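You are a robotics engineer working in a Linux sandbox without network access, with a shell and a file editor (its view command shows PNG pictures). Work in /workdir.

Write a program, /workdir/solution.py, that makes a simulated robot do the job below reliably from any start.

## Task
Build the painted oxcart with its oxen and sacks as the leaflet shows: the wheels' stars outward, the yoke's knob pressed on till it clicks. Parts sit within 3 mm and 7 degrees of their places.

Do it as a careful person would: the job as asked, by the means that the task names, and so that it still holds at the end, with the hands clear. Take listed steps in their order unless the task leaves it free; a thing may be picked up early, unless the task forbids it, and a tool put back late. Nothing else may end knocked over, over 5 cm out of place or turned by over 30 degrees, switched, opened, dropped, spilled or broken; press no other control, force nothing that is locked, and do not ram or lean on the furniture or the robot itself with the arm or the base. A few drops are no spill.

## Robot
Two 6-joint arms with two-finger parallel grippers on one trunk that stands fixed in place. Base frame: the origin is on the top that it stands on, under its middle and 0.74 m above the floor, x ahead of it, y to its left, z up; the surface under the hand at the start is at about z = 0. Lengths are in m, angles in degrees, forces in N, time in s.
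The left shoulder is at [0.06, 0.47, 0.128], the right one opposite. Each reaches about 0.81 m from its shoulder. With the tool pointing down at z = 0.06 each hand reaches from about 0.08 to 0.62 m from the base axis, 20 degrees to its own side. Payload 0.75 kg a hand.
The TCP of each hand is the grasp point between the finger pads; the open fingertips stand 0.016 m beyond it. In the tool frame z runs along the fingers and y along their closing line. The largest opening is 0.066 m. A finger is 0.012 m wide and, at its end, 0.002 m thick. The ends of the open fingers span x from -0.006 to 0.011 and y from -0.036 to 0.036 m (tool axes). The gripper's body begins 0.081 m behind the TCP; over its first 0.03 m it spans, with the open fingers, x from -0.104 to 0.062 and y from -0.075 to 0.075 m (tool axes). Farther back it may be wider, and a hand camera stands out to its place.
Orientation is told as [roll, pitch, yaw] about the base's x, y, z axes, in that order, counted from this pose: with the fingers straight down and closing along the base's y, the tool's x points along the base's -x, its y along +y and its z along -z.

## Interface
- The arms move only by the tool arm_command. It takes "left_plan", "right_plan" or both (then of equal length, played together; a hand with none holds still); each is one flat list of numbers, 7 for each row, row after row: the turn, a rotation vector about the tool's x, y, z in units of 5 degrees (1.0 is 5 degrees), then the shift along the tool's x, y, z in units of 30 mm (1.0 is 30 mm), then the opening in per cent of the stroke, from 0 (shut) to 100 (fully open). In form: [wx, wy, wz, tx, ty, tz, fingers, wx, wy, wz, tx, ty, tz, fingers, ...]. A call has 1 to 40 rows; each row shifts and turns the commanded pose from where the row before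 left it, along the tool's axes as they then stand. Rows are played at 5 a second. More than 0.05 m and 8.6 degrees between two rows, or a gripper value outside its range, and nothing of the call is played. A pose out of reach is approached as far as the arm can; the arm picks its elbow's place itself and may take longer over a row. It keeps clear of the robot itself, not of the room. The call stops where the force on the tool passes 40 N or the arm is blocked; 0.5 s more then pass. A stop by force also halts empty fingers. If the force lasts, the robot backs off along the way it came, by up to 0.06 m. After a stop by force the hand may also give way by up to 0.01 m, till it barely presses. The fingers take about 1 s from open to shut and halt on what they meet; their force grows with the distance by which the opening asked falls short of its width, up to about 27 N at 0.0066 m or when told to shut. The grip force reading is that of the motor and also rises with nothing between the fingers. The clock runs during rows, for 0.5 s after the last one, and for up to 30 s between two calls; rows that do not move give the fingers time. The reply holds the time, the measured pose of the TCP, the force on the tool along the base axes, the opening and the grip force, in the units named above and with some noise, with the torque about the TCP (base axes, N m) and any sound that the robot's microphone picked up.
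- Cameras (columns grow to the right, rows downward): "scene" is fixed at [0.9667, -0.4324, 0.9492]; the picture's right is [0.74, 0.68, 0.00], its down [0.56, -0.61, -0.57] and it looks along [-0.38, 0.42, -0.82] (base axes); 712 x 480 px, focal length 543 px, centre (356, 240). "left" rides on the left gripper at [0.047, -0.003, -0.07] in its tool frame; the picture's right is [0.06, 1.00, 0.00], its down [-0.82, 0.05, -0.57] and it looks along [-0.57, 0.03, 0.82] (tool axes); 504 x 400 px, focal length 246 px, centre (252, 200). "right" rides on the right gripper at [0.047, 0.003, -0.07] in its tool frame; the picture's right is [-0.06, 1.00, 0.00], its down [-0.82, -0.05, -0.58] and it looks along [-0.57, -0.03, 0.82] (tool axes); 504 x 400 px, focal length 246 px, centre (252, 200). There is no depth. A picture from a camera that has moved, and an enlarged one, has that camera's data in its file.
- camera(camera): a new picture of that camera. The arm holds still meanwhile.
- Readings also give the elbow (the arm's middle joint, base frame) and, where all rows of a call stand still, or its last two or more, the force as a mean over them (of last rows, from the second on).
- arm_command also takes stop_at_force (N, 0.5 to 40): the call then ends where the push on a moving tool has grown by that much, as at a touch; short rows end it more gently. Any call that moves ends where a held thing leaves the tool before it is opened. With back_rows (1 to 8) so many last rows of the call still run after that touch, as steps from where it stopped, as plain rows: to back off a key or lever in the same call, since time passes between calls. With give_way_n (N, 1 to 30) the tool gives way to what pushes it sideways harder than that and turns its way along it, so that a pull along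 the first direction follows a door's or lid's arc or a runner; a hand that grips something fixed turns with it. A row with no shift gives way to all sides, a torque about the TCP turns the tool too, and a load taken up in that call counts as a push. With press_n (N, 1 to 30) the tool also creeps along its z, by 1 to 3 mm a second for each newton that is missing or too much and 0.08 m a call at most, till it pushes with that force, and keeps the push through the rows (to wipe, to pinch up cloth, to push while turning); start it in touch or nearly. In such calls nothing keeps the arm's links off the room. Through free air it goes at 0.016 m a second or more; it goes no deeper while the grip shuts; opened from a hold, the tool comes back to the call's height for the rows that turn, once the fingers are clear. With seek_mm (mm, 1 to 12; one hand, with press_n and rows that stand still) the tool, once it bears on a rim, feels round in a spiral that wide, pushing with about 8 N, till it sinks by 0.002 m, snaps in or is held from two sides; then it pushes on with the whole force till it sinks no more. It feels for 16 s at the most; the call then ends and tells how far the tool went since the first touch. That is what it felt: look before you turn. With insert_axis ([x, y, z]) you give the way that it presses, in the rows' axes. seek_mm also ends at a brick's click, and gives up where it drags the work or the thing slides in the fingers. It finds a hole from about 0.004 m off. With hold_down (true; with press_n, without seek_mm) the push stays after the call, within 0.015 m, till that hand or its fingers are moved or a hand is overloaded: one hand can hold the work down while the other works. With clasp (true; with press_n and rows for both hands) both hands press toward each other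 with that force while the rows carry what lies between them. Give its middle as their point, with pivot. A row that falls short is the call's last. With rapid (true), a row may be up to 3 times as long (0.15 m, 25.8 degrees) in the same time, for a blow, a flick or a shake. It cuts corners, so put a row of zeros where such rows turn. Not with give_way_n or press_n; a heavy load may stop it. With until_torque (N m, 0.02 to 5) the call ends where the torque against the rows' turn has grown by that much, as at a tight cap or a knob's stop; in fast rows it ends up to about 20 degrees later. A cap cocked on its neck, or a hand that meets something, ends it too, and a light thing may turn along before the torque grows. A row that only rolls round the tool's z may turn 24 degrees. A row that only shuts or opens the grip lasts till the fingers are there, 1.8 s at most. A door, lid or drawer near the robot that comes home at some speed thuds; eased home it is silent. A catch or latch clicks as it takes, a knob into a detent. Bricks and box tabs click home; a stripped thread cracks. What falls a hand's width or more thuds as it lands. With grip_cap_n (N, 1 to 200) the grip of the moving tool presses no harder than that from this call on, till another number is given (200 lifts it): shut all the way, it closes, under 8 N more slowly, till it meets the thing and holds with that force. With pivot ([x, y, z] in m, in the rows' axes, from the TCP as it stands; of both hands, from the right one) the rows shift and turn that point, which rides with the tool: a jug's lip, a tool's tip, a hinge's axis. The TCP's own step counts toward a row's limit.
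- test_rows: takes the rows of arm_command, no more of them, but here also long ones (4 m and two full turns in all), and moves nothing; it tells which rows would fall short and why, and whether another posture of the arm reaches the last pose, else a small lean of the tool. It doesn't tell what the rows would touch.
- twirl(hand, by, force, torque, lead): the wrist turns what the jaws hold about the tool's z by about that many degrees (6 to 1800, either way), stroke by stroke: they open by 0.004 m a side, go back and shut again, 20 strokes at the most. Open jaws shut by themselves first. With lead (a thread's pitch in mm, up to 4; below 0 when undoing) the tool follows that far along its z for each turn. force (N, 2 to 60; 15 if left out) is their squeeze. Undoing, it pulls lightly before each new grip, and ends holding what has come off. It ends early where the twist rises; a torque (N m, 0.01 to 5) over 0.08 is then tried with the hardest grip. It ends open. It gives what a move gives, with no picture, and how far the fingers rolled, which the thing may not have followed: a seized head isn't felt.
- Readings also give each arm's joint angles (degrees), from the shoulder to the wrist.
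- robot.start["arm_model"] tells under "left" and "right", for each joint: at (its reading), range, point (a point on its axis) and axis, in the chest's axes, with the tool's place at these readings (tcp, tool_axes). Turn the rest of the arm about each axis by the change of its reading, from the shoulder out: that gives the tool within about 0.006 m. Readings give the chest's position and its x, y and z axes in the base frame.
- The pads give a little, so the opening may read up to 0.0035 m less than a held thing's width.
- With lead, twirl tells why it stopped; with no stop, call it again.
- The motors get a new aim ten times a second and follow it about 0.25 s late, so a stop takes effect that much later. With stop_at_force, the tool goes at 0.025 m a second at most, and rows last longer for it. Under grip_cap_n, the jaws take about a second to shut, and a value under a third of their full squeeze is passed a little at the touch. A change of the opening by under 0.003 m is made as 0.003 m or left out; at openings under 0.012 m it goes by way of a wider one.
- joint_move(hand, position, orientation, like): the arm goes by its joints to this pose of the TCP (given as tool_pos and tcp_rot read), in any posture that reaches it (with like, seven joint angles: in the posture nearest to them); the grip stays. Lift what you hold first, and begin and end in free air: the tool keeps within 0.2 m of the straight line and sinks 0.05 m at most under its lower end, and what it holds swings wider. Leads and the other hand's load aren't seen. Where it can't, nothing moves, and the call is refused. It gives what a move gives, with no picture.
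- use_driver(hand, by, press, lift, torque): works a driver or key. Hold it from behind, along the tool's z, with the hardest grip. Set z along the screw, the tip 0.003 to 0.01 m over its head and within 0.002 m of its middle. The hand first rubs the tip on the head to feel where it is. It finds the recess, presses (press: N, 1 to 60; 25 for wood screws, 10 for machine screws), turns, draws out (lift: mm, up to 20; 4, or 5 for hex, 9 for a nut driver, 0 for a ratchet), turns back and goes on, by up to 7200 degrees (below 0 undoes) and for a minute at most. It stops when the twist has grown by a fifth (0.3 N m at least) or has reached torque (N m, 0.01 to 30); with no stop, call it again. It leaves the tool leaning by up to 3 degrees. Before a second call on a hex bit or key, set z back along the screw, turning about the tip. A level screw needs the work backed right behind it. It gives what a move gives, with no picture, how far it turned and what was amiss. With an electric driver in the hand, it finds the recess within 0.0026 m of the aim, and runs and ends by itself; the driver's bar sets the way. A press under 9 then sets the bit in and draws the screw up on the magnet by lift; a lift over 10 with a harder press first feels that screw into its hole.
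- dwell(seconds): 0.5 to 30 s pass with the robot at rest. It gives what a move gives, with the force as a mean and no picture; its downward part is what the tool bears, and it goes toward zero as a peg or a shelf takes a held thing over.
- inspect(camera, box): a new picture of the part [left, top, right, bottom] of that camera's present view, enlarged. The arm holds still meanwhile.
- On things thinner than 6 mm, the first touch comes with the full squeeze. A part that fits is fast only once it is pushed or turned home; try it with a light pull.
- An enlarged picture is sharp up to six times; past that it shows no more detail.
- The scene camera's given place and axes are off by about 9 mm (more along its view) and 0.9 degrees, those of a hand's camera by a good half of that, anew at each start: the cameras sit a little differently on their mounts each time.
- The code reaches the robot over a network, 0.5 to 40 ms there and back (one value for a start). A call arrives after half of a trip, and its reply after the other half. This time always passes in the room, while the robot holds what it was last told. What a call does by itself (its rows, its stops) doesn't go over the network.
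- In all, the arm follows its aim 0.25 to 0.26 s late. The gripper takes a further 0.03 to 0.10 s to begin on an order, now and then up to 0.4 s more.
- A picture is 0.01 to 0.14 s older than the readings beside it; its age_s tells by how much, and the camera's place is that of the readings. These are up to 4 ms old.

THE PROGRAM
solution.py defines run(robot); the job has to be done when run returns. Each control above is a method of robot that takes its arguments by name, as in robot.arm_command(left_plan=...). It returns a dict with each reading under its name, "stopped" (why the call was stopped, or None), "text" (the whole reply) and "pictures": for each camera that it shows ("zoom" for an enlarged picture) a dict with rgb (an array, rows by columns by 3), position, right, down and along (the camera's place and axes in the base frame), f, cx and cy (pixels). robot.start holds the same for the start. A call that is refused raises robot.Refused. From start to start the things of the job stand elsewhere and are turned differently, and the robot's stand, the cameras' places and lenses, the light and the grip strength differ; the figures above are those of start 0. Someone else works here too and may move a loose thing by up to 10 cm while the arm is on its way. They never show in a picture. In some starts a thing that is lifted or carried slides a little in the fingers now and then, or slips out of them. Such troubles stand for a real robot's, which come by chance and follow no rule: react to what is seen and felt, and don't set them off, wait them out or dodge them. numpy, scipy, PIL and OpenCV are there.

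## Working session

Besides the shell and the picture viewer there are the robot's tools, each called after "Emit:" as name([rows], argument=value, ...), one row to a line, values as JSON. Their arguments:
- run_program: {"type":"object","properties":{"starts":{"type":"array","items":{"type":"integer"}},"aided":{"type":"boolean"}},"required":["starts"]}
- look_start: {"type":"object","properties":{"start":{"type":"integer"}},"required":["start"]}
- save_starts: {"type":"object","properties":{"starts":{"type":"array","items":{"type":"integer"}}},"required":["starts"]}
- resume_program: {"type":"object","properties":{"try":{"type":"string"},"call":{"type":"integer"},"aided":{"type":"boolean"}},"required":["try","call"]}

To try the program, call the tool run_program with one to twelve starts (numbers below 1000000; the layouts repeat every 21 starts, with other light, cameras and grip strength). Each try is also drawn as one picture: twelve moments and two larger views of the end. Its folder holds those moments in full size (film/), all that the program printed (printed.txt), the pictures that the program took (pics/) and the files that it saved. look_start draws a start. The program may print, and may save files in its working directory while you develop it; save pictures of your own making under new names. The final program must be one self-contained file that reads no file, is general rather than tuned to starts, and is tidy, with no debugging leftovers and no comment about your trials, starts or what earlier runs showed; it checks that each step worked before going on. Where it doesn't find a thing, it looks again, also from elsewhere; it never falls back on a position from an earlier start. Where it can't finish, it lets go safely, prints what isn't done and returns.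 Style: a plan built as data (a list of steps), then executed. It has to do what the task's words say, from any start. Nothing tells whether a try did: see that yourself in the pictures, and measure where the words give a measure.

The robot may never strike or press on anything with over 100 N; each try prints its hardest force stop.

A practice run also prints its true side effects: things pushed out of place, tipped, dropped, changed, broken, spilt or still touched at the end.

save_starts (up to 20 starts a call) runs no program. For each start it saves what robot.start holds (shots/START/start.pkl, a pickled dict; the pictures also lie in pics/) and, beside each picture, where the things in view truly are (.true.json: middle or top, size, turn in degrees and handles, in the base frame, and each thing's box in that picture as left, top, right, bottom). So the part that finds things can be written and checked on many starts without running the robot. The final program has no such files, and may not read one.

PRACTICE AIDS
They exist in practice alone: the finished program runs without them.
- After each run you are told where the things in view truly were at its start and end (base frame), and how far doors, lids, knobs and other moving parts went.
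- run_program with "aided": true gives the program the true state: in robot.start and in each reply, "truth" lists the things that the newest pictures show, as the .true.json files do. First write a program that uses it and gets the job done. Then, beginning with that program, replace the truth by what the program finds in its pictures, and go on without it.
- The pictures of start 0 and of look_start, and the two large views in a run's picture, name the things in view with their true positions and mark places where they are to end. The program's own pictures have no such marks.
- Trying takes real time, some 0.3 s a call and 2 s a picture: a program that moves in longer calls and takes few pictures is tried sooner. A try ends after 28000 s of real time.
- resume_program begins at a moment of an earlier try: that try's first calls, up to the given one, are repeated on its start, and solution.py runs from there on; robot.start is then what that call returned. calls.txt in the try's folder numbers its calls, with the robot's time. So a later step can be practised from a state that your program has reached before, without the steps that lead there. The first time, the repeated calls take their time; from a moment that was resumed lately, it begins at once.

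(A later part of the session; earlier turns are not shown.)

Emit:
run_program(starts=[126,127,128,130,132,134,135,136,138,141,143,144], aided=true)

```text
start 126: the program ran to its end; ended at 1896 s after 2098 calls; force stops 4, the hardest at 44 N; side effects: none; picture: runs/047_start126/film.png
truly, at the start (base frame, m): oxcart bed middle [0.479, 0.026, 0.056], turned 89.0 degrees; oxcart wheel middle [0.415, -0.359, 0.061], turned -89.0 degrees; linchpin middle [0.392, -0.241, 0.025], turned 144.0 degrees; grooved stake middle [0.52, -0.295, 0.045], turned 90.0 degrees; grooved stake middle [0.52, -0.235, 0.045], turned 90.0 degrees; cart side middle [0.415, -0.285, 0.034], turned -180.0 degrees; cart gate middle [0.375, -0.185, 0.04], turned 90.0 degrees; toy coffee sack middle [0.535, -0.181, 0.044], turned 7.0 degrees; white ox middle [0.651, -0.147, 0.05], turned 1.0 degrees; oxcart wheel middle [0.427, 0.467, 0.061], turned -91.0 degrees; linchpin middle [0.413, 0.316, 0.025], turned 91.0 degrees; grooved stake middle [0.528, 0.398, 0.045], turned 87.0 degrees; grooved stake middle [0.525, 0.338, 0.045], turned 87.0 degrees; cart side middle [0.423, 0.394, 0.034], turned 177.0 degrees; cart gate middle [0.377, 0.296, 0.04], turned 87.0 degrees; toy coffee sack middle [0.417, 0.157, 0.023], turned -178.0 degrees
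truly, at the end (base frame, m): oxcart bed middle [0.403, 0.005, 0.056], turned 90.0 degrees; oxcart wheel middle [0.328, -0.058, 0.069], turned 0.0 degrees; linchpin middle [0.328, -0.074, 0.074], turned 155.0 degrees; grooved stake middle [0.386, -0.035, 0.112], turned -179.0 degrees; grooved stake middle [0.27, -0.034, 0.112], turned -178.0 degrees; cart side middle [0.328, -0.034, 0.116], turned 179.0 degrees; cart gate middle [0.27, 0.006, 0.122], turned 90.0 degrees; toy coffee sack middle [0.301, 0.005, 0.126], turned 31.0 degrees; white ox middle [0.491, -0.034, 0.057], turned 90.0 degrees; oxcart wheel middle [0.328, 0.069, 0.069], turned 180.0 degrees; linchpin middle [0.328, 0.086, 0.074], turned 4.0 degrees; grooved stake middle [0.386, 0.045, 0.112], turned -1.0 degrees; grooved stake middle [0.27, 0.046, 0.112], turned 90.0 degrees; cart side middle [0.328, 0.046, 0.116], turned 179.0 degrees; cart gate middle [0.386, 0.005, 0.122], turned 90.0 degrees; toy coffee sack middle [0.356, 0.006, 0.126], turned 148.0 degrees
The oxcart is built.

start 127: the program ran to its end; ended at 1758 s after 1767 calls; force stops 0; side effects: none; picture: runs/047_start127/film.png
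truly, at the start (base frame, m): oxcart bed middle [0.512, -0.006, 0.056], turned 88.0 degrees; oxcart wheel middle [0.417, -0.414, 0.061], turned -92.0 degrees; linchpin middle [0.434, -0.284, 0.025], turned 4.0 degrees; grooved stake middle [0.523, -0.353, 0.045], turned 89.0 degrees; grooved stake middle [0.524, -0.293, 0.045], turned 89.0 degrees; cart side middle [0.418, -0.341, 0.034], turned 179.0 degrees; cart gate middle [0.38, -0.24, 0.04], turned 89.0 degrees; toy coffee sack middle [0.456, -0.217, 0.044], turned -159.0 degrees; white ox middle [0.597, -0.219, 0.05], turned -57.0 degrees; oxcart wheel middle [0.422, 0.402, 0.061], turned -87.0 degrees; linchpin middle [0.485, 0.446, 0.015], turned -55.0 degrees; grooved stake middle [0.53, 0.342, 0.045], turned 92.0 degrees; grooved stake middle [0.532, 0.282, 0.045], turned 92.0 degrees; cart side middle [0.425, 0.328, 0.034], turned -178.0 degrees; cart gate middle [0.389, 0.227, 0.04], turned 92.0 degrees; toy coffee sack middle [0.476, 0.266, 0.044], turned 65.0 degrees
truly, at the end (base frame, m): oxcart bed middle [0.402, -0.014, 0.056], turned 93.0 degrees; oxcart wheel middle [0.33, -0.08, 0.069], turned -177.0 degrees; grooved stake middle [0.387, -0.054, 0.112], turned -179.0 degrees; grooved stake middle [0.271, -0.06, 0.112], turned -177.0 degrees; cart side middle [0.329, -0.057, 0.116], turned -177.0 degrees; cart gate middle [0.386, -0.014, 0.122], turned 93.0 degrees; toy coffee sack middle [0.355, -0.016, 0.126], turned -133.0 degrees; white ox middle [0.491, -0.049, 0.057], turned 93.0 degrees; oxcart wheel middle [0.324, 0.047, 0.069], turned 3.0 degrees; linchpin middle [0.324, 0.063, 0.074], turned -140.0 degrees; grooved stake middle [0.383, 0.026, 0.112], turned 3.0 degrees; grooved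 stake middle [0.267, 0.02, 0.112], turned 2.0 degrees; cart side middle [0.326, 0.023, 0.116], turned -177.0 degrees; cart gate middle [0.269, -0.02, 0.122], turned 93.0 degrees; toy coffee sack middle [0.301, -0.019, 0.126], turned 18.0 degrees; black ox middle [0.488, 0.03, 0.057], turned 93.0 degrees
The oxcart is built.

start 128: the program ran to its end; ended at 1739 s after 1769 calls; force stops 0; side effects: none; picture: runs/047_start128/film.png
truly, at the start (base frame, m): oxcart bed middle [0.494, 0.015, 0.056], turned 88.0 degrees; oxcart wheel middle [0.395, -0.409, 0.061], turned -96.0 degrees; linchpin middle [0.546, -0.366, 0.025], turned -16.0 degrees; grooved stake middle [0.507, -0.358, 0.045], turned 83.0 degrees; grooved stake middle [0.514, -0.299, 0.045], turned 83.0 degrees; cart side middle [0.403, -0.336, 0.034], turned 173.0 degrees; cart gate middle [0.375, -0.232, 0.04], turned 83.0 degrees; toy coffee sack middle [0.502, -0.191, 0.044], turned 8.0 degrees; white ox middle [0.646, -0.208, 0.05], turned 176.0 degrees; oxcart wheel middle [0.416, 0.41, 0.061], turned -90.0 degrees; linchpin middle [0.486, 0.154, 0.015], turned 167.0 degrees; grooved stake middle [0.523, 0.35, 0.045], turned 92.0 degrees; grooved stake middle [0.525, 0.29, 0.045], turned 92.0 degrees; cart side middle [0.418, 0.336, 0.034], turned -178.0 degrees; cart gate middle [0.381, 0.235, 0.04], turned 92.0 degrees; toy coffee sack middle [0.655, 0.294, 0.044], turned 142.0 degrees
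truly, at the end (base frame, m): oxcart bed middle [0.425, -0.037, 0.056], turned 95.0 degrees; oxcart wheel middle [0.356, -0.107, 0.069], turned 5.0 degrees; grooved stake middle [0.412, -0.078, 0.112], turned 95.0 degrees; grooved stake middle [0.296, -0.088, 0.112], turned -175.0 degrees; cart side middle [0.354, -0.083, 0.116], turned -174.0 degrees; cart gate middle [0.409, -0.038, 0.122], turned 95.0 degrees; toy coffee sack middle [0.377, -0.04, 0.126], turned 17.0 degrees; white ox middle [0.517, -0.069, 0.057], turned 95.0 degrees; oxcart wheel middle [0.345, 0.021, 0.069], turned 5.0 degrees; linchpin middle [0.344, 0.036, 0.074], turned 120.0 degrees; grooved stake middle [0.289, -0.009, 0.112], turned 3.0 degrees; grooved stake middle [0.405, 0.002, 0.112], turned 5.0 degrees; cart side middle [0.347, -0.004, 0.116], turned 5.0 degrees; cart gate middle [0.293, -0.049, 0.122], turned 95.0 degrees; toy coffee sack middle [0.324, -0.046, 0.126], turned 94.0 degrees; black ox middle [0.51, 0.01, 0.057], turned 95.0 degrees
The oxcart is built.

start 130: the program ran to its end; ended at 2294 s after 2171 calls; force stops 0; side effects: none; picture: runs/047_start130/film.png
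truly, at the start (base frame, m): oxcart bed middle [0.476, 0.036, 0.056], turned 87.0 degrees; oxcart wheel middle [0.399, -0.365, 0.061], turned -88.0 degrees; linchpin middle [0.337, -0.318, 0.025], turned -94.0 degrees; grooved stake middle [0.5, -0.296, 0.045], turned 93.0 degrees; grooved stake middle [0.497, -0.236, 0.045], turned 93.0 degrees; cart side middle [0.395, -0.292, 0.034], turned -177.0 degrees; cart gate middle [0.349, -0.194, 0.04], turned 93.0 degrees; toy coffee sack middle [0.435, -0.209, 0.044], turned 37.0 degrees; white ox middle [0.573, -0.16, 0.05], turned -169.0 degrees; oxcart wheel middle [0.409, 0.457, 0.061], turned -83.0 degrees; linchpin middle [0.635, 0.279, 0.025], turned -167.0 degrees; grooved stake middle [0.521, 0.407, 0.045], turned 97.0 degrees; grooved stake middle [0.528, 0.347, 0.045], turned 97.0 degrees; cart side middle [0.418, 0.384, 0.034], turned -173.0 degrees; cart gate middle [0.39, 0.28, 0.04], turned 97.0 degrees; toy coffee sack middle [0.464, 0.317, 0.044], turned 94.0 degrees
truly, at the end (base frame, m): oxcart bed middle [0.407, -0.003, 0.056], turned 85.0 degrees; oxcart wheel middle [0.327, -0.06, 0.069], turned -5.0 degrees; linchpin middle [0.325, -0.076, 0.074], turned -49.0 degrees; grooved stake middle [0.386, -0.041, 0.112], turned 175.0 degrees; grooved stake middle [0.271, -0.032, 0.112], turned 175.0 degrees; cart side middle [0.329, -0.037, 0.116], turned 175.0 degrees; cart gate middle [0.389, -0.002, 0.122], turned 85.0 degrees; toy coffee sack middle [0.36, 0.001, 0.126], turned -24.0 degrees; white ox middle [0.491, -0.05, 0.057], turned 85.0 degrees; oxcart wheel middle [0.338, 0.067, 0.069], turned 175.0 degrees; linchpin middle [0.339, 0.083, 0.074], turned 131.0 degrees; grooved stake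 middle [0.393, 0.038, 0.112], turned -6.0 degrees; grooved stake middle [0.278, 0.048, 0.112], turned -5.0 degrees; cart side middle [0.335, 0.043, 0.116], turned 175.0 degrees; cart gate middle [0.275, 0.008, 0.122], turned 85.0 degrees; toy coffee sack middle [0.305, 0.005, 0.126], turned 44.0 degrees
The oxcart is built.

start 132: the program ran to its end; ended at 2154 s after 2064 calls; force stops 0; side effects: none; picture: runs/047_start132/film.png
truly, at the start (base frame, m): oxcart bed middle [0.497, 0.019, 0.056], turned 91.0 degrees; oxcart wheel middle [0.415, -0.408, 0.061], turned -91.0 degrees; linchpin middle [0.557, -0.342, 0.025], turned 54.0 degrees; grooved stake middle [0.52, -0.345, 0.045], turned 90.0 degrees; grooved stake middle [0.52, -0.285, 0.045], turned 90.0 degrees; cart side middle [0.415, -0.335, 0.034], turned -180.0 degrees; cart gate middle [0.375, -0.235, 0.04], turned 90.0 degrees; toy coffee sack middle [0.474, -0.189, 0.044], turned 87.0 degrees; white ox middle [0.598, -0.173, 0.05], turned 143.0 degrees; oxcart wheel middle [0.435, 0.409, 0.061], turned -92.0 degrees; linchpin middle [0.649, 0.408, 0.025], turned -76.0 degrees; grooved stake middle [0.539, 0.344, 0.045], turned 89.0 degrees; grooved stake middle [0.538, 0.284, 0.045], turned 89.0 degrees; cart side middle [0.434, 0.336, 0.034], turned 179.0 degrees; cart gate middle [0.392, 0.237, 0.04], turned 89.0 degrees; toy coffee sack middle [0.594, 0.397, 0.044], turned 84.0 degrees
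truly, at the end (base frame, m): oxcart bed middle [0.418, 0.03, 0.056], turned 84.0 degrees; oxcart wheel middle [0.337, -0.026, 0.068], turned 174.0 degrees; linchpin middle [0.335, -0.042, 0.074], turned 125.0 degrees; grooved stake middle [0.397, -0.008, 0.112], turned 176.0 degrees; grooved stake middle [0.281, 0.003, 0.112], turned 175.0 degrees; cart side middle [0.338, -0.003, 0.116], turned -6.0 degrees; cart gate middle [0.285, 0.044, 0.122], turned 85.0 degrees; toy coffee sack middle [0.316, 0.041, 0.126], turned 127.0 degrees; white ox middle [0.501, -0.018, 0.057], turned 84.0 degrees; oxcart wheel middle [0.349, 0.1, 0.068], turned 174.0 degrees; linchpin middle [0.351, 0.116, 0.074], turned -159.0 degrees; grooved stake middle [0.404, 0.071, 0.112], turned -6.0 degrees; grooved stake middle [0.289, 0.083, 0.112], turned -5.0 degrees; cart side middle [0.347, 0.077, 0.116], turned 174.0 degrees; cart gate middle [0.4, 0.031, 0.122], turned 85.0 degrees; toy coffee sack middle [0.369, 0.035, 0.126], turned 2.0 degrees
The oxcart is built.

start 134: the program ran to its end; ended at 2044 s after 2029 calls; force stops 0; side effects: none; picture: runs/047_start134/film.png
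truly, at the start (base frame, m): oxcart bed middle [0.435, 0.067, 0.056], turned -91.0 degrees; oxcart wheel middle [0.368, -0.356, 0.061], turned -93.0 degrees; grooved stake middle [0.473, -0.292, 0.045], turned 90.0 degrees; grooved stake middle [0.472, -0.232, 0.045], turned 90.0 degrees; cart side middle [0.368, -0.283, 0.034], turned -180.0 degrees; cart gate middle [0.327, -0.183, 0.04], turned 90.0 degrees; toy coffee sack middle [0.408, -0.211, 0.044], turned 103.0 degrees; white ox middle [0.504, -0.117, 0.05], turned 31.0 degrees; oxcart wheel middle [0.364, 0.459, 0.061], turned -87.0 degrees; linchpin middle [0.415, 0.495, 0.015], turned -20.0 degrees; grooved stake middle [0.47, 0.397, 0.045], turned 91.0 degrees; grooved stake middle [0.471, 0.337, 0.045], turned 91.0 degrees; cart side middle [0.365, 0.385, 0.034], turned -179.0 degrees; cart gate middle [0.327, 0.285, 0.04], turned 91.0 degrees; toy coffee sack middle [0.419, 0.215, 0.044], turned -59.0 degrees; black ox middle [0.541, 0.263, 0.05], turned 91.0 degrees
truly, at the end (base frame, m): oxcart bed middle [0.426, 0.014, 0.056], turned -98.0 degrees; oxcart wheel middle [0.492, -0.059, 0.068], turned 172.0 degrees; linchpin middle [0.49, -0.075, 0.074], turned 161.0 degrees; grooved stake middle [0.437, -0.028, 0.112], turned 172.0 degrees; grooved stake middle [0.552, -0.044, 0.112], turned 82.0 degrees; cart side middle [0.494, -0.035, 0.116], turned -8.0 degrees; cart gate middle [0.557, -0.004, 0.122], turned 82.0 degrees; toy coffee sack middle [0.527, 0.001, 0.126], turned 24.0 degrees; white ox middle [0.344, 0.065, 0.057], turned -98.0 degrees; oxcart wheel middle [0.509, 0.067, 0.068], turned -8.0 degrees; linchpin middle [0.511, 0.083, 0.074], turned -154.0 degrees; grooved stake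 middle [0.563, 0.036, 0.112], turned 82.0 degrees; grooved stake middle [0.448, 0.051, 0.112], turned 82.0 degrees; cart side middle [0.505, 0.043, 0.116], turned -8.0 degrees; cart gate middle [0.442, 0.011, 0.122], turned 82.0 degrees; toy coffee sack middle [0.473, 0.008, 0.126], turned -155.0 degrees
The oxcart is built.

start 135: the program ran to its end; ended at 2839 s after 2590 calls; force stops 0; side effects: none; picture: runs/047_start135/film.png
truly, at the start (base frame, m): oxcart bed middle [0.532, -0.032, 0.056], turned 88.0 degrees; oxcart wheel middle [0.437, -0.399, 0.061], turned -95.0 degrees; linchpin middle [0.385, -0.358, 0.025], turned 88.0 degrees; grooved stake middle [0.547, -0.344, 0.045], turned 85.0 degrees; grooved stake middle [0.552, -0.284, 0.045], turned 85.0 degrees; cart side middle [0.443, -0.326, 0.034], turned 175.0 degrees; cart gate middle [0.411, -0.223, 0.04], turned 85.0 degrees; toy coffee sack middle [0.475, -0.246, 0.044], turned 118.0 degrees; white ox middle [0.655, -0.268, 0.05], turned -17.0 degrees; oxcart wheel middle [0.465, 0.409, 0.061], turned -88.0 degrees; linchpin middle [0.636, 0.408, 0.025], turned 84.0 degrees; grooved stake middle [0.57, 0.345, 0.045], turned 90.0 degrees; grooved stake middle [0.57, 0.285, 0.045], turned 90.0 degrees; cart side middle [0.465, 0.335, 0.034], turned -180.0 degrees; cart gate middle [0.425, 0.235, 0.04], turned 90.0 degrees; toy coffee sack middle [0.499, 0.209, 0.044], turned 128.0 degrees
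truly, at the end (base frame, m): oxcart bed middle [0.477, -0.038, 0.056], turned 92.0 degrees; oxcart wheel middle [0.404, -0.105, 0.068], turned -178.0 degrees; linchpin middle [0.404, -0.121, 0.074], turned 14.0 degrees; grooved stake middle [0.461, -0.079, 0.112], turned 92.0 degrees; grooved stake middle [0.346, -0.083, 0.112], turned -178.0 degrees; cart side middle [0.404, -0.08, 0.116], turned -178.0 degrees; cart gate middle [0.459, -0.038, 0.122], turned 92.0 degrees; toy coffee sack middle [0.427, -0.038, 0.126], turned 126.0 degrees; white ox middle [0.566, -0.074, 0.057], turned 92.0 degrees; oxcart wheel middle [0.4, 0.023, 0.068], turned 2.0 degrees; grooved stake middle [0.342, -0.003, 0.112], turned 2.0 degrees; grooved stake middle [0.458, 0.001, 0.112], turned 2.0 degrees; cart side middle [0.4, -0.001, 0.116], turned 2.0 degrees; cart gate middle [0.344, -0.042, 0.122], turned 93.0 degrees; toy coffee sack middle [0.374, -0.041, 0.126], turned 98.0 degrees; black ox middle [0.563, 0.005, 0.057], turned 93.0 degrees
Not done: yoke, knob.

start 136: the program ran to its end; ended at 1872 s after 1904 calls; force stops 0; side effects: none; picture: runs/047_start136/film.png
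truly, at the start (base frame, m): oxcart bed middle [0.498, -0.014, 0.056], turned 93.0 degrees; oxcart wheel middle [0.39, -0.385, 0.061], turned -99.0 degrees; linchpin middle [0.477, -0.283, 0.025], turned 109.0 degrees; grooved stake middle [0.503, -0.339, 0.045], turned 81.0 degrees; grooved stake middle [0.513, -0.28, 0.045], turned 81.0 degrees; cart side middle [0.401, -0.313, 0.034], turned 171.0 degrees; cart gate middle [0.377, -0.208, 0.04], turned 81.0 degrees; toy coffee sack middle [0.491, -0.165, 0.044], turned 16.0 degrees; white ox middle [0.609, -0.204, 0.05], turned -134.0 degrees; oxcart wheel middle [0.411, 0.383, 0.061], turned -91.0 degrees; linchpin middle [0.58, 0.413, 0.025], turned -127.0 degrees; grooved stake middle [0.517, 0.322, 0.045], turned 91.0 degrees; grooved stake middle [0.518, 0.262, 0.045], turned 91.0 degrees; cart side middle [0.412, 0.31, 0.034], turned -179.0 degrees; cart gate middle [0.374, 0.209, 0.04], turned 91.0 degrees; toy coffee sack middle [0.638, 0.381, 0.044], turned 4.0 degrees
truly, at the end (base frame, m): oxcart bed middle [0.429, -0.026, 0.056], turned 82.0 degrees; oxcart wheel middle [0.346, -0.079, 0.069], turned -8.0 degrees; linchpin middle [0.344, -0.095, 0.074], turned -177.0 degrees; grooved stake middle [0.407, -0.063, 0.112], turned 172.0 degrees; grooved stake middle [0.292, -0.047, 0.112], turned 174.0 degrees; cart side middle [0.349, -0.055, 0.116], turned 172.0 degrees; cart gate middle [0.412, -0.023, 0.122], turned 82.0 degrees; toy coffee sack middle [0.381, -0.02, 0.126], turned 24.0 degrees; white ox middle [0.511, -0.077, 0.057], turned 82.0 degrees; oxcart wheel middle [0.363, 0.048, 0.069], turned -8.0 degrees; grooved stake middle [0.302, 0.032, 0.112], turned -8.0 degrees; grooved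 stake middle [0.417, 0.016, 0.112], turned 81.0 degrees; cart side middle [0.36, 0.025, 0.116], turned 172.0 degrees; cart gate middle [0.297, -0.008, 0.122], turned 82.0 degrees; toy coffee sack middle [0.329, -0.013, 0.126], turned -74.0 degrees; black ox middle [0.522, 0.002, 0.057], turned 82.0 degrees
The oxcart is built.

start 138: the program ran to its end; ended at 5452 s after 3466 calls; force stops 0; side effects: none; picture: runs/047_start138/film.png
truly, at the start (base frame, m): oxcart bed middle [0.498, 0.082, 0.056], turned 92.0 degrees; oxcart wheel middle [0.391, -0.352, 0.061], turned -95.0 degrees; linchpin middle [0.496, -0.356, 0.027], turned 86.0 degrees; grooved stake middle [0.501, -0.296, 0.045], turned 86.0 degrees; grooved stake middle [0.505, -0.237, 0.045], turned 86.0 degrees; cart side middle [0.397, -0.279, 0.034], turned 176.0 degrees; cart gate middle [0.364, -0.176, 0.04], turned 86.0 degrees; toy coffee sack middle [0.445, -0.202, 0.044], turned 72.0 degrees; white ox middle [0.583, -0.137, 0.05], turned -9.0 degrees; oxcart wheel middle [0.387, 0.455, 0.061], turned -76.0 degrees; linchpin middle [0.585, 0.499, 0.025], turned -118.0 degrees; grooved stake middle [0.504, 0.419, 0.045], turned 104.0 degrees; grooved stake middle [0.518, 0.361, 0.045], turned 104.0 degrees; cart side middle [0.404, 0.384, 0.034], turned -166.0 degrees; cart gate middle [0.389, 0.277, 0.04], turned 104.0 degrees; toy coffee sack middle [0.532, 0.192, 0.025], turned -56.0 degrees
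truly, at the end (base frame, m): oxcart bed middle [0.411, 0.029, 0.056], turned 84.0 degrees; oxcart wheel middle [0.33, -0.028, 0.068], turned 174.0 degrees; linchpin middle [0.328, -0.044, 0.074], turned -162.0 degrees; grooved stake middle [0.39, -0.01, 0.112], turned 175.0 degrees; grooved stake middle [0.274, 0.002, 0.112], turned 174.0 degrees; cart side middle [0.331, -0.004, 0.116], turned -5.0 degrees; cart gate middle [0.278, 0.042, 0.122], turned 85.0 degrees; toy coffee sack middle [0.308, 0.037, 0.126], turned 75.0 degrees; white ox middle [0.483, -0.075, 0.029], turned -101.0 degrees; oxcart wheel middle [0.342, 0.099, 0.069], turned -6.0 degrees; linchpin middle [0.344, 0.115, 0.074], turned 157.0 degrees; grooved stake middle [0.398, 0.07, 0.112], turned 85.0 degrees; grooved stake middle [0.282, 0.081, 0.112], turned -6.0 degrees; cart side middle [0.339, 0.075, 0.116], turned 175.0 degrees; cart gate middle [0.394, 0.03, 0.122], turned 84.0 degrees; toy coffee sack middle [0.361, 0.033, 0.126], turned -67.0 degrees
le "solution.py", line 2469, in keep_at
    if DEV["tr"]: self.troubled = True; DEV["troubles"] = DEV.get("troubles", 0) + 1; assert DEV["troubles"] < 18; continue  # dev
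                                                                                             ^^^^^^^^^^^^^^^^^^^^
AssertionError

start 141: the program ran to its end; ended at 2108 s after 1997 calls; force stops 0; side effects: none; picture: runs/047_start141/film.png
truly, at the start (base frame, m): oxcart bed middle [0.494, 0.006, 0.056], turned 83.0 degrees; oxcart wheel middle [0.389, -0.397, 0.061], turned -98.0 degrees; linchpin middle [0.479, -0.306, 0.025], turned -92.0 degrees; grooved stake middle [0.502, -0.348, 0.045], turned 83.0 degrees; grooved stake middle [0.509, -0.288, 0.045], turned 83.0 degrees; cart side middle [0.399, -0.324, 0.034], turned 173.0 degrees; cart gate middle [0.372, -0.22, 0.04], turned 83.0 degrees; toy coffee sack middle [0.465, -0.213, 0.044], turned 92.0 degrees; white ox middle [0.628, -0.19, 0.05], turned 39.0 degrees; oxcart wheel middle [0.443, 0.398, 0.061], turned -90.0 degrees; linchpin middle [0.474, 0.437, 0.015], turned 43.0 degrees; grooved stake middle [0.548, 0.334, 0.045], turned 90.0 degrees; grooved stake middle [0.548, 0.274, 0.045], turned 90.0 degrees; cart side middle [0.443, 0.324, 0.034], turned 180.0 degrees; cart gate middle [0.403, 0.224, 0.04], turned 90.0 degrees; toy coffee sack middle [0.575, 0.21, 0.044], turned -14.0 degrees
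truly, at the end (base frame, m): oxcart bed middle [0.425, -0.006, 0.056], turned 86.0 degrees; oxcart wheel middle [0.346, -0.064, 0.068], turned -4.0 degrees; linchpin middle [0.346, -0.08, 0.074], turned -15.0 degrees; grooved stake middle [0.29, -0.037, 0.112], turned 176.0 degrees; grooved stake middle [0.406, -0.044, 0.112], turned 176.0 degrees; cart side middle [0.349, -0.04, 0.116], turned 176.0 degrees; cart gate middle [0.294, 0.004, 0.122], turned 86.0 degrees; toy coffee sack middle [0.324, 0.001, 0.126], turned 77.0 degrees; white ox middle [0.51, -0.051, 0.057], turned 86.0 degrees; oxcart wheel middle [0.355, 0.063, 0.068], turned 176.0 degrees; linchpin middle [0.356, 0.079, 0.074], turned -45.0 degrees; grooved stake middle [0.411, 0.036, 0.112], turned -4.0 degrees; grooved stake middle [0.296, 0.043, 0.112], turned -4.0 degrees; cart side middle [0.353, 0.04, 0.116], turned 176.0 degrees; cart gate middle [0.408, -0.004, 0.122], turned 87.0 degrees; toy coffee sack middle [0.379, -0.002, 0.126], turned -83.0 degrees
The oxcart is built.

start 143: the program ran to its end; ended at 1753 s after 1843 calls; force stops 0; side effects: none; picture: runs/047_start143/film.png
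truly, at the start (base frame, m): oxcart bed middle [0.503, 0.015, 0.056], turned 93.0 degrees; oxcart wheel middle [0.415, -0.408, 0.061], turned -92.0 degrees; linchpin middle [0.328, -0.315, 0.015], turned 62.0 degrees; grooved stake middle [0.52, -0.345, 0.045], turned 90.0 degrees; grooved stake middle [0.52, -0.285, 0.045], turned 90.0 degrees; cart side middle [0.415, -0.335, 0.034], turned -180.0 degrees; cart gate middle [0.375, -0.235, 0.04], turned 90.0 degrees; toy coffee sack middle [0.431, -0.271, 0.044], turned -161.0 degrees; white ox middle [0.613, -0.241, 0.05], turned 134.0 degrees; oxcart wheel middle [0.422, 0.416, 0.061], turned -90.0 degrees; linchpin middle [0.518, 0.381, 0.025], turned 91.0 degrees; grooved stake middle [0.525, 0.349, 0.045], turned 89.0 degrees; grooved stake middle [0.524, 0.289, 0.045], turned 89.0 degrees; cart side middle [0.42, 0.342, 0.034], turned 179.0 degrees; cart gate middle [0.378, 0.243, 0.04], turned 89.0 degrees; toy coffee sack middle [0.467, 0.175, 0.044], turned -109.0 degrees
truly, at the end (base frame, m): oxcart bed middle [0.433, 0.008, 0.056], turned 82.0 degrees; oxcart wheel middle [0.351, -0.045, 0.068], turned 172.0 degrees; linchpin middle [0.349, -0.061, 0.074], turned 112.0 degrees; grooved stake middle [0.411, -0.029, 0.112], turned 172.0 degrees; grooved stake middle [0.296, -0.014, 0.112], turned 173.0 degrees; cart side middle [0.354, -0.022, 0.116], turned -7.0 degrees; cart gate middle [0.417, 0.01, 0.122], turned 82.0 degrees; toy coffee sack middle [0.387, 0.014, 0.126], turned -167.0 degrees; white ox middle [0.515, -0.043, 0.057], turned 82.0 degrees; oxcart wheel middle [0.367, 0.081, 0.069], turned -8.0 degrees; linchpin middle [0.37, 0.097, 0.074], turned 48.0 degrees; grooved stake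 middle [0.422, 0.05, 0.112], turned 83.0 degrees; grooved stake middle [0.307, 0.065, 0.112], turned -9.0 degrees; cart side middle [0.365, 0.057, 0.116], turned 172.0 degrees; cart gate middle [0.301, 0.025, 0.122], turned 83.0 degrees; toy coffee sack middle [0.332, 0.021, 0.126], turned -144.0 degrees
The oxcart is built.

start 144: the program ran to its end; ended at 1926 s after 1970 calls; force stops 0; side effects: none; picture: runs/047_start144/film.png
truly, at the start (base frame, m): oxcart bed middle [0.494, -0.004, 0.056], turned 85.0 degrees; oxcart wheel middle [0.38, -0.408, 0.061], turned -95.0 degrees; linchpin middle [0.484, -0.381, 0.025], turned -86.0 degrees; grooved stake middle [0.489, -0.351, 0.045], turned 86.0 degrees; grooved stake middle [0.493, -0.292, 0.045], turned 86.0 degrees; cart side middle [0.385, -0.335, 0.034], turned 176.0 degrees; cart gate middle [0.352, -0.232, 0.04], turned 86.0 degrees; toy coffee sack middle [0.416, -0.175, 0.044], turned 35.0 degrees; white ox middle [0.582, -0.214, 0.05], turned -63.0 degrees; oxcart wheel middle [0.408, 0.398, 0.061], turned -91.0 degrees; linchpin middle [0.566, 0.375, 0.025], turned 19.0 degrees; grooved stake middle [0.515, 0.337, 0.045], turned 92.0 degrees; grooved stake middle [0.516, 0.277, 0.045], turned 92.0 degrees; cart side middle [0.41, 0.324, 0.034], turned -178.0 degrees; cart gate middle [0.373, 0.223, 0.04], turned 92.0 degrees; toy coffee sack middle [0.618, 0.31, 0.044], turned 72.0 degrees
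truly, at the end (base frame, m): oxcart bed middle [0.4, -0.017, 0.056], turned 88.0 degrees; oxcart wheel middle [0.323, -0.078, 0.069], turned 178.0 degrees; linchpin middle [0.322, -0.094, 0.074], turned -47.0 degrees; grooved stake middle [0.382, -0.056, 0.112], turned 178.0 degrees; grooved stake middle [0.266, -0.052, 0.112], turned 178.0 degrees; cart side middle [0.324, -0.055, 0.116], turned 178.0 degrees; cart gate middle [0.384, -0.017, 0.122], turned 88.0 degrees; toy coffee sack middle [0.352, -0.014, 0.126], turned 66.0 degrees; white ox middle [0.486, -0.061, 0.057], turned 88.0 degrees; oxcart wheel middle [0.328, 0.049, 0.069], turned -2.0 degrees; grooved stake middle [0.385, 0.023, 0.112], turned -2.0 degrees; cart side middle [0.328, 0.025, 0.116], turned 178.0 degrees; cart gate middle [0.267, -0.013, 0.122], turned 88.0 degrees; toy coffee sack middle [0.298, -0.014, 0.126], turned 24.0 degrees; black ox middle [0.489, 0.019, 0.057], turned 87.0 degrees; ox yoke middle [0.515, -0.022, 0.099], turned -92.0 degrees
The oxcart is built.
```

```bash
cd /workdir; ./T 47 135 138 126 | cut -c1-220 | head -150
```

```text
== 047_start126
156 L20 PUT left wheel STOP sack L 8.09: -0.5 => 1d 0.4 0.6 -1.7 <pleaflet> <pbed> <pbed>
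530 L53 PUT right linchpin R 1.0: 1.2 => 4d -0.1 -0.5 2.2
1026 L96 PUT right side R 0.54: 0.1 => 1d -2.7 2.2 -1.6
1463 L142 PUT white ox STOP white ox R 4.58: 4.5 4.2 4.4 4.5 <1519 L148 HEARD stopped in row 2 (right hand): the force on the tool passed its limit> <1519 L148 TROUBLE the right arm was stopped: stopped in row 2 (right h
1526 L148 PUT white ox STOP white ox R 6.13: 3.1 3.4 3.4 3.1 3.5 3.3 3.2 3.7 3.7 <1641 L159 HEARD stopped in row 2 (right hand): the force on the tool passed its limit> <1641 L159 TROUBLE the right arm was stopped: stopp
1648 L159 PUT white ox STOP white ox R 7.18: <1649 L159 ! journey miss 14.63 2.72 [0.16 1.82 0.47 0.38 -0.18 -1.47] [-0.13 -1.45 -0> 3.9 3.7 3.6 3.8 <1707 L165 HEARD stopped in row 2 (right hand): the force on the tool p
1714 L165 PUT white ox STOP white ox R 7.47: <1730 L167 HEARD stopped in row 2 (right hand): the force on the tool passed its limit> <1730 L167 TROUBLE the right arm was stopped: stopped in row 2 (right hand): the force>
1737 L167 PUT white ox STOP white ox R 8.46: <1738 L167 ! journey miss 12.15 2.16 [-0.17 1.85 0.13 -0.7 0.04 -0.49] [0.13 -1.25 -0.> 1.1 => 0d 3.4 -1.6 1.6
2045 L200 PRESS knob left 1.24 532.62: <2066 L202 HEARD None ['heard: snap']> <2066 L202 ! pressed 7 True [-0.31 -0.73 -0.09] [-6.8 6.5 21.2]> <2083 L203 ! sack [-47.23 -0.05 91.97]> <2088 L204 ! sack [-102.2 -1.21 92.5 
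== 047_start135 <pleaflet> <pleaflet> <pbed>
483 L48 PUT right linchpin R 1.28: 1.1 => 3d 0.7 -0.1 2.3
1047 L99 PUT front gate R 1.58: 46.7 <1075 L102 TROUBLE the gate can't be set in from this grip>
1082 L102 PUT front gate HAND R 19.3:
1103 L105 PUT front gate HAND L 11.58:
1422 L138 PUT white ox STOP white ox R 7.43: 1.3 => 0d 1.0 0.1 1.8
1563 L154 PUT black ox STOP black ox L 7.59: 0.8 => 1d -0.5 0.3 0.6
1615 L161 PUT black ox L 5.9: 4.9 <1664 L166 TROUBLE the black ox has shifted in the fingers, which would be in the way>
1671 L166 PUT black ox STOP black ox L 9.86: 1.0 => 0d -0.3 -1.1 1.2
1723 L173 PUT black ox L 5.16: 4.1 1.4 => 2d 0.1 0.5 -0.1 <pbed>
1836 L183 PUT yoke STOP yoke R 18.38: 0.9 => 1d 0.1 0.3 0.3
1883 L190 PUT yoke STOP yoke R 17.98: -0.2 => 1d -0.5 -0.1 -0.2
1931 L197 PUT yoke STOP yoke R 19.8: -0.3 => 0d 0.2 -1.5 -0.0
1979 L204 PUT yoke STOP yoke R 21.56: 0.2 => 1d 0.8 -1.2 -0.6
2027 L211 PUT yoke STOP yoke R 21.49: 0.1 => 1d 2.0 -1.6 0.0
2079 L218 PUT yoke STOP yoke R 22.87: 0.3 => 1d 0.8 -1.3 0.6
2128 L225 PUT yoke STOP yoke R 24.25: -0.2 => 0d 1.0 -1.5 0.1
2180 L232 PUT yoke STOP yoke R 22.61: 0.1 => 1d 2.6 -0.9 0.6
2229 L239 PUT yoke STOP yoke R 25.64: 0.2 => 0d 1.1 -0.8 0.3
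2279 L246 PUT yoke STOP yoke R 27.84: -0.2 => 0d 1.9 -1.9 0.1
2331 L253 PUT yoke STOP yoke R 28.79: 0.8 => 1d 1.5 -2.3 0.7
2379 L260 PUT yoke STOP yoke R 29.8: 0.3 => 1d 0.9 1.4 0.4
2429 L267 PUT yoke STOP yoke R 30.85: 0.4 => 1d 1.1 -0.1 0.6
2480 L274 PUT yoke STOP yoke R 33.74: -0.2 => 0d 1.6 -0.2 -0.6
2530 L281 PUT None STOP yoke R 6.85: 0.0 => 0d 0.2 0.1 -0.0 <pleaflet> <2590 L286 end 5159.73>
== 047_start138 <82 L11 ! lost linchpin> <pleaflet> <pleaflet> <pbed> <249 L23 ! lost sack> <pbed> <293 L25 ! lost sack>
1404 L132 GET rear sack R 1.22: <1410 L133 ! lost sack> <1410 L133 TROUBLE the sack isn't where it should be>
1515 L144 PUT white ox STOP white ox R 4.49: 0.6 => 0d -1.2 0.2 0.8
1567 L151 PUT white ox R 1.2: 0.9 => 4d -1.5 -0.1 2.1
1626 L159 PUT white ox STOP white ox R 7.6: 1.2 => 0d 0.8 0.6 1.2
1676 L166 PUT white ox R 2.66: 3.2 => 12d 0.6 1.7 3.2
1742 L174 PUT white ox R 5.81: 0.9 <1775 L178 ! lost white ox> <1775 L178 TROUBLE the white ox isn't where it should be> <1784 L179 ! lost white ox> <1980 L191 TROUBLE no white ox is to be seen> <2161 L203 ! lost white o
```

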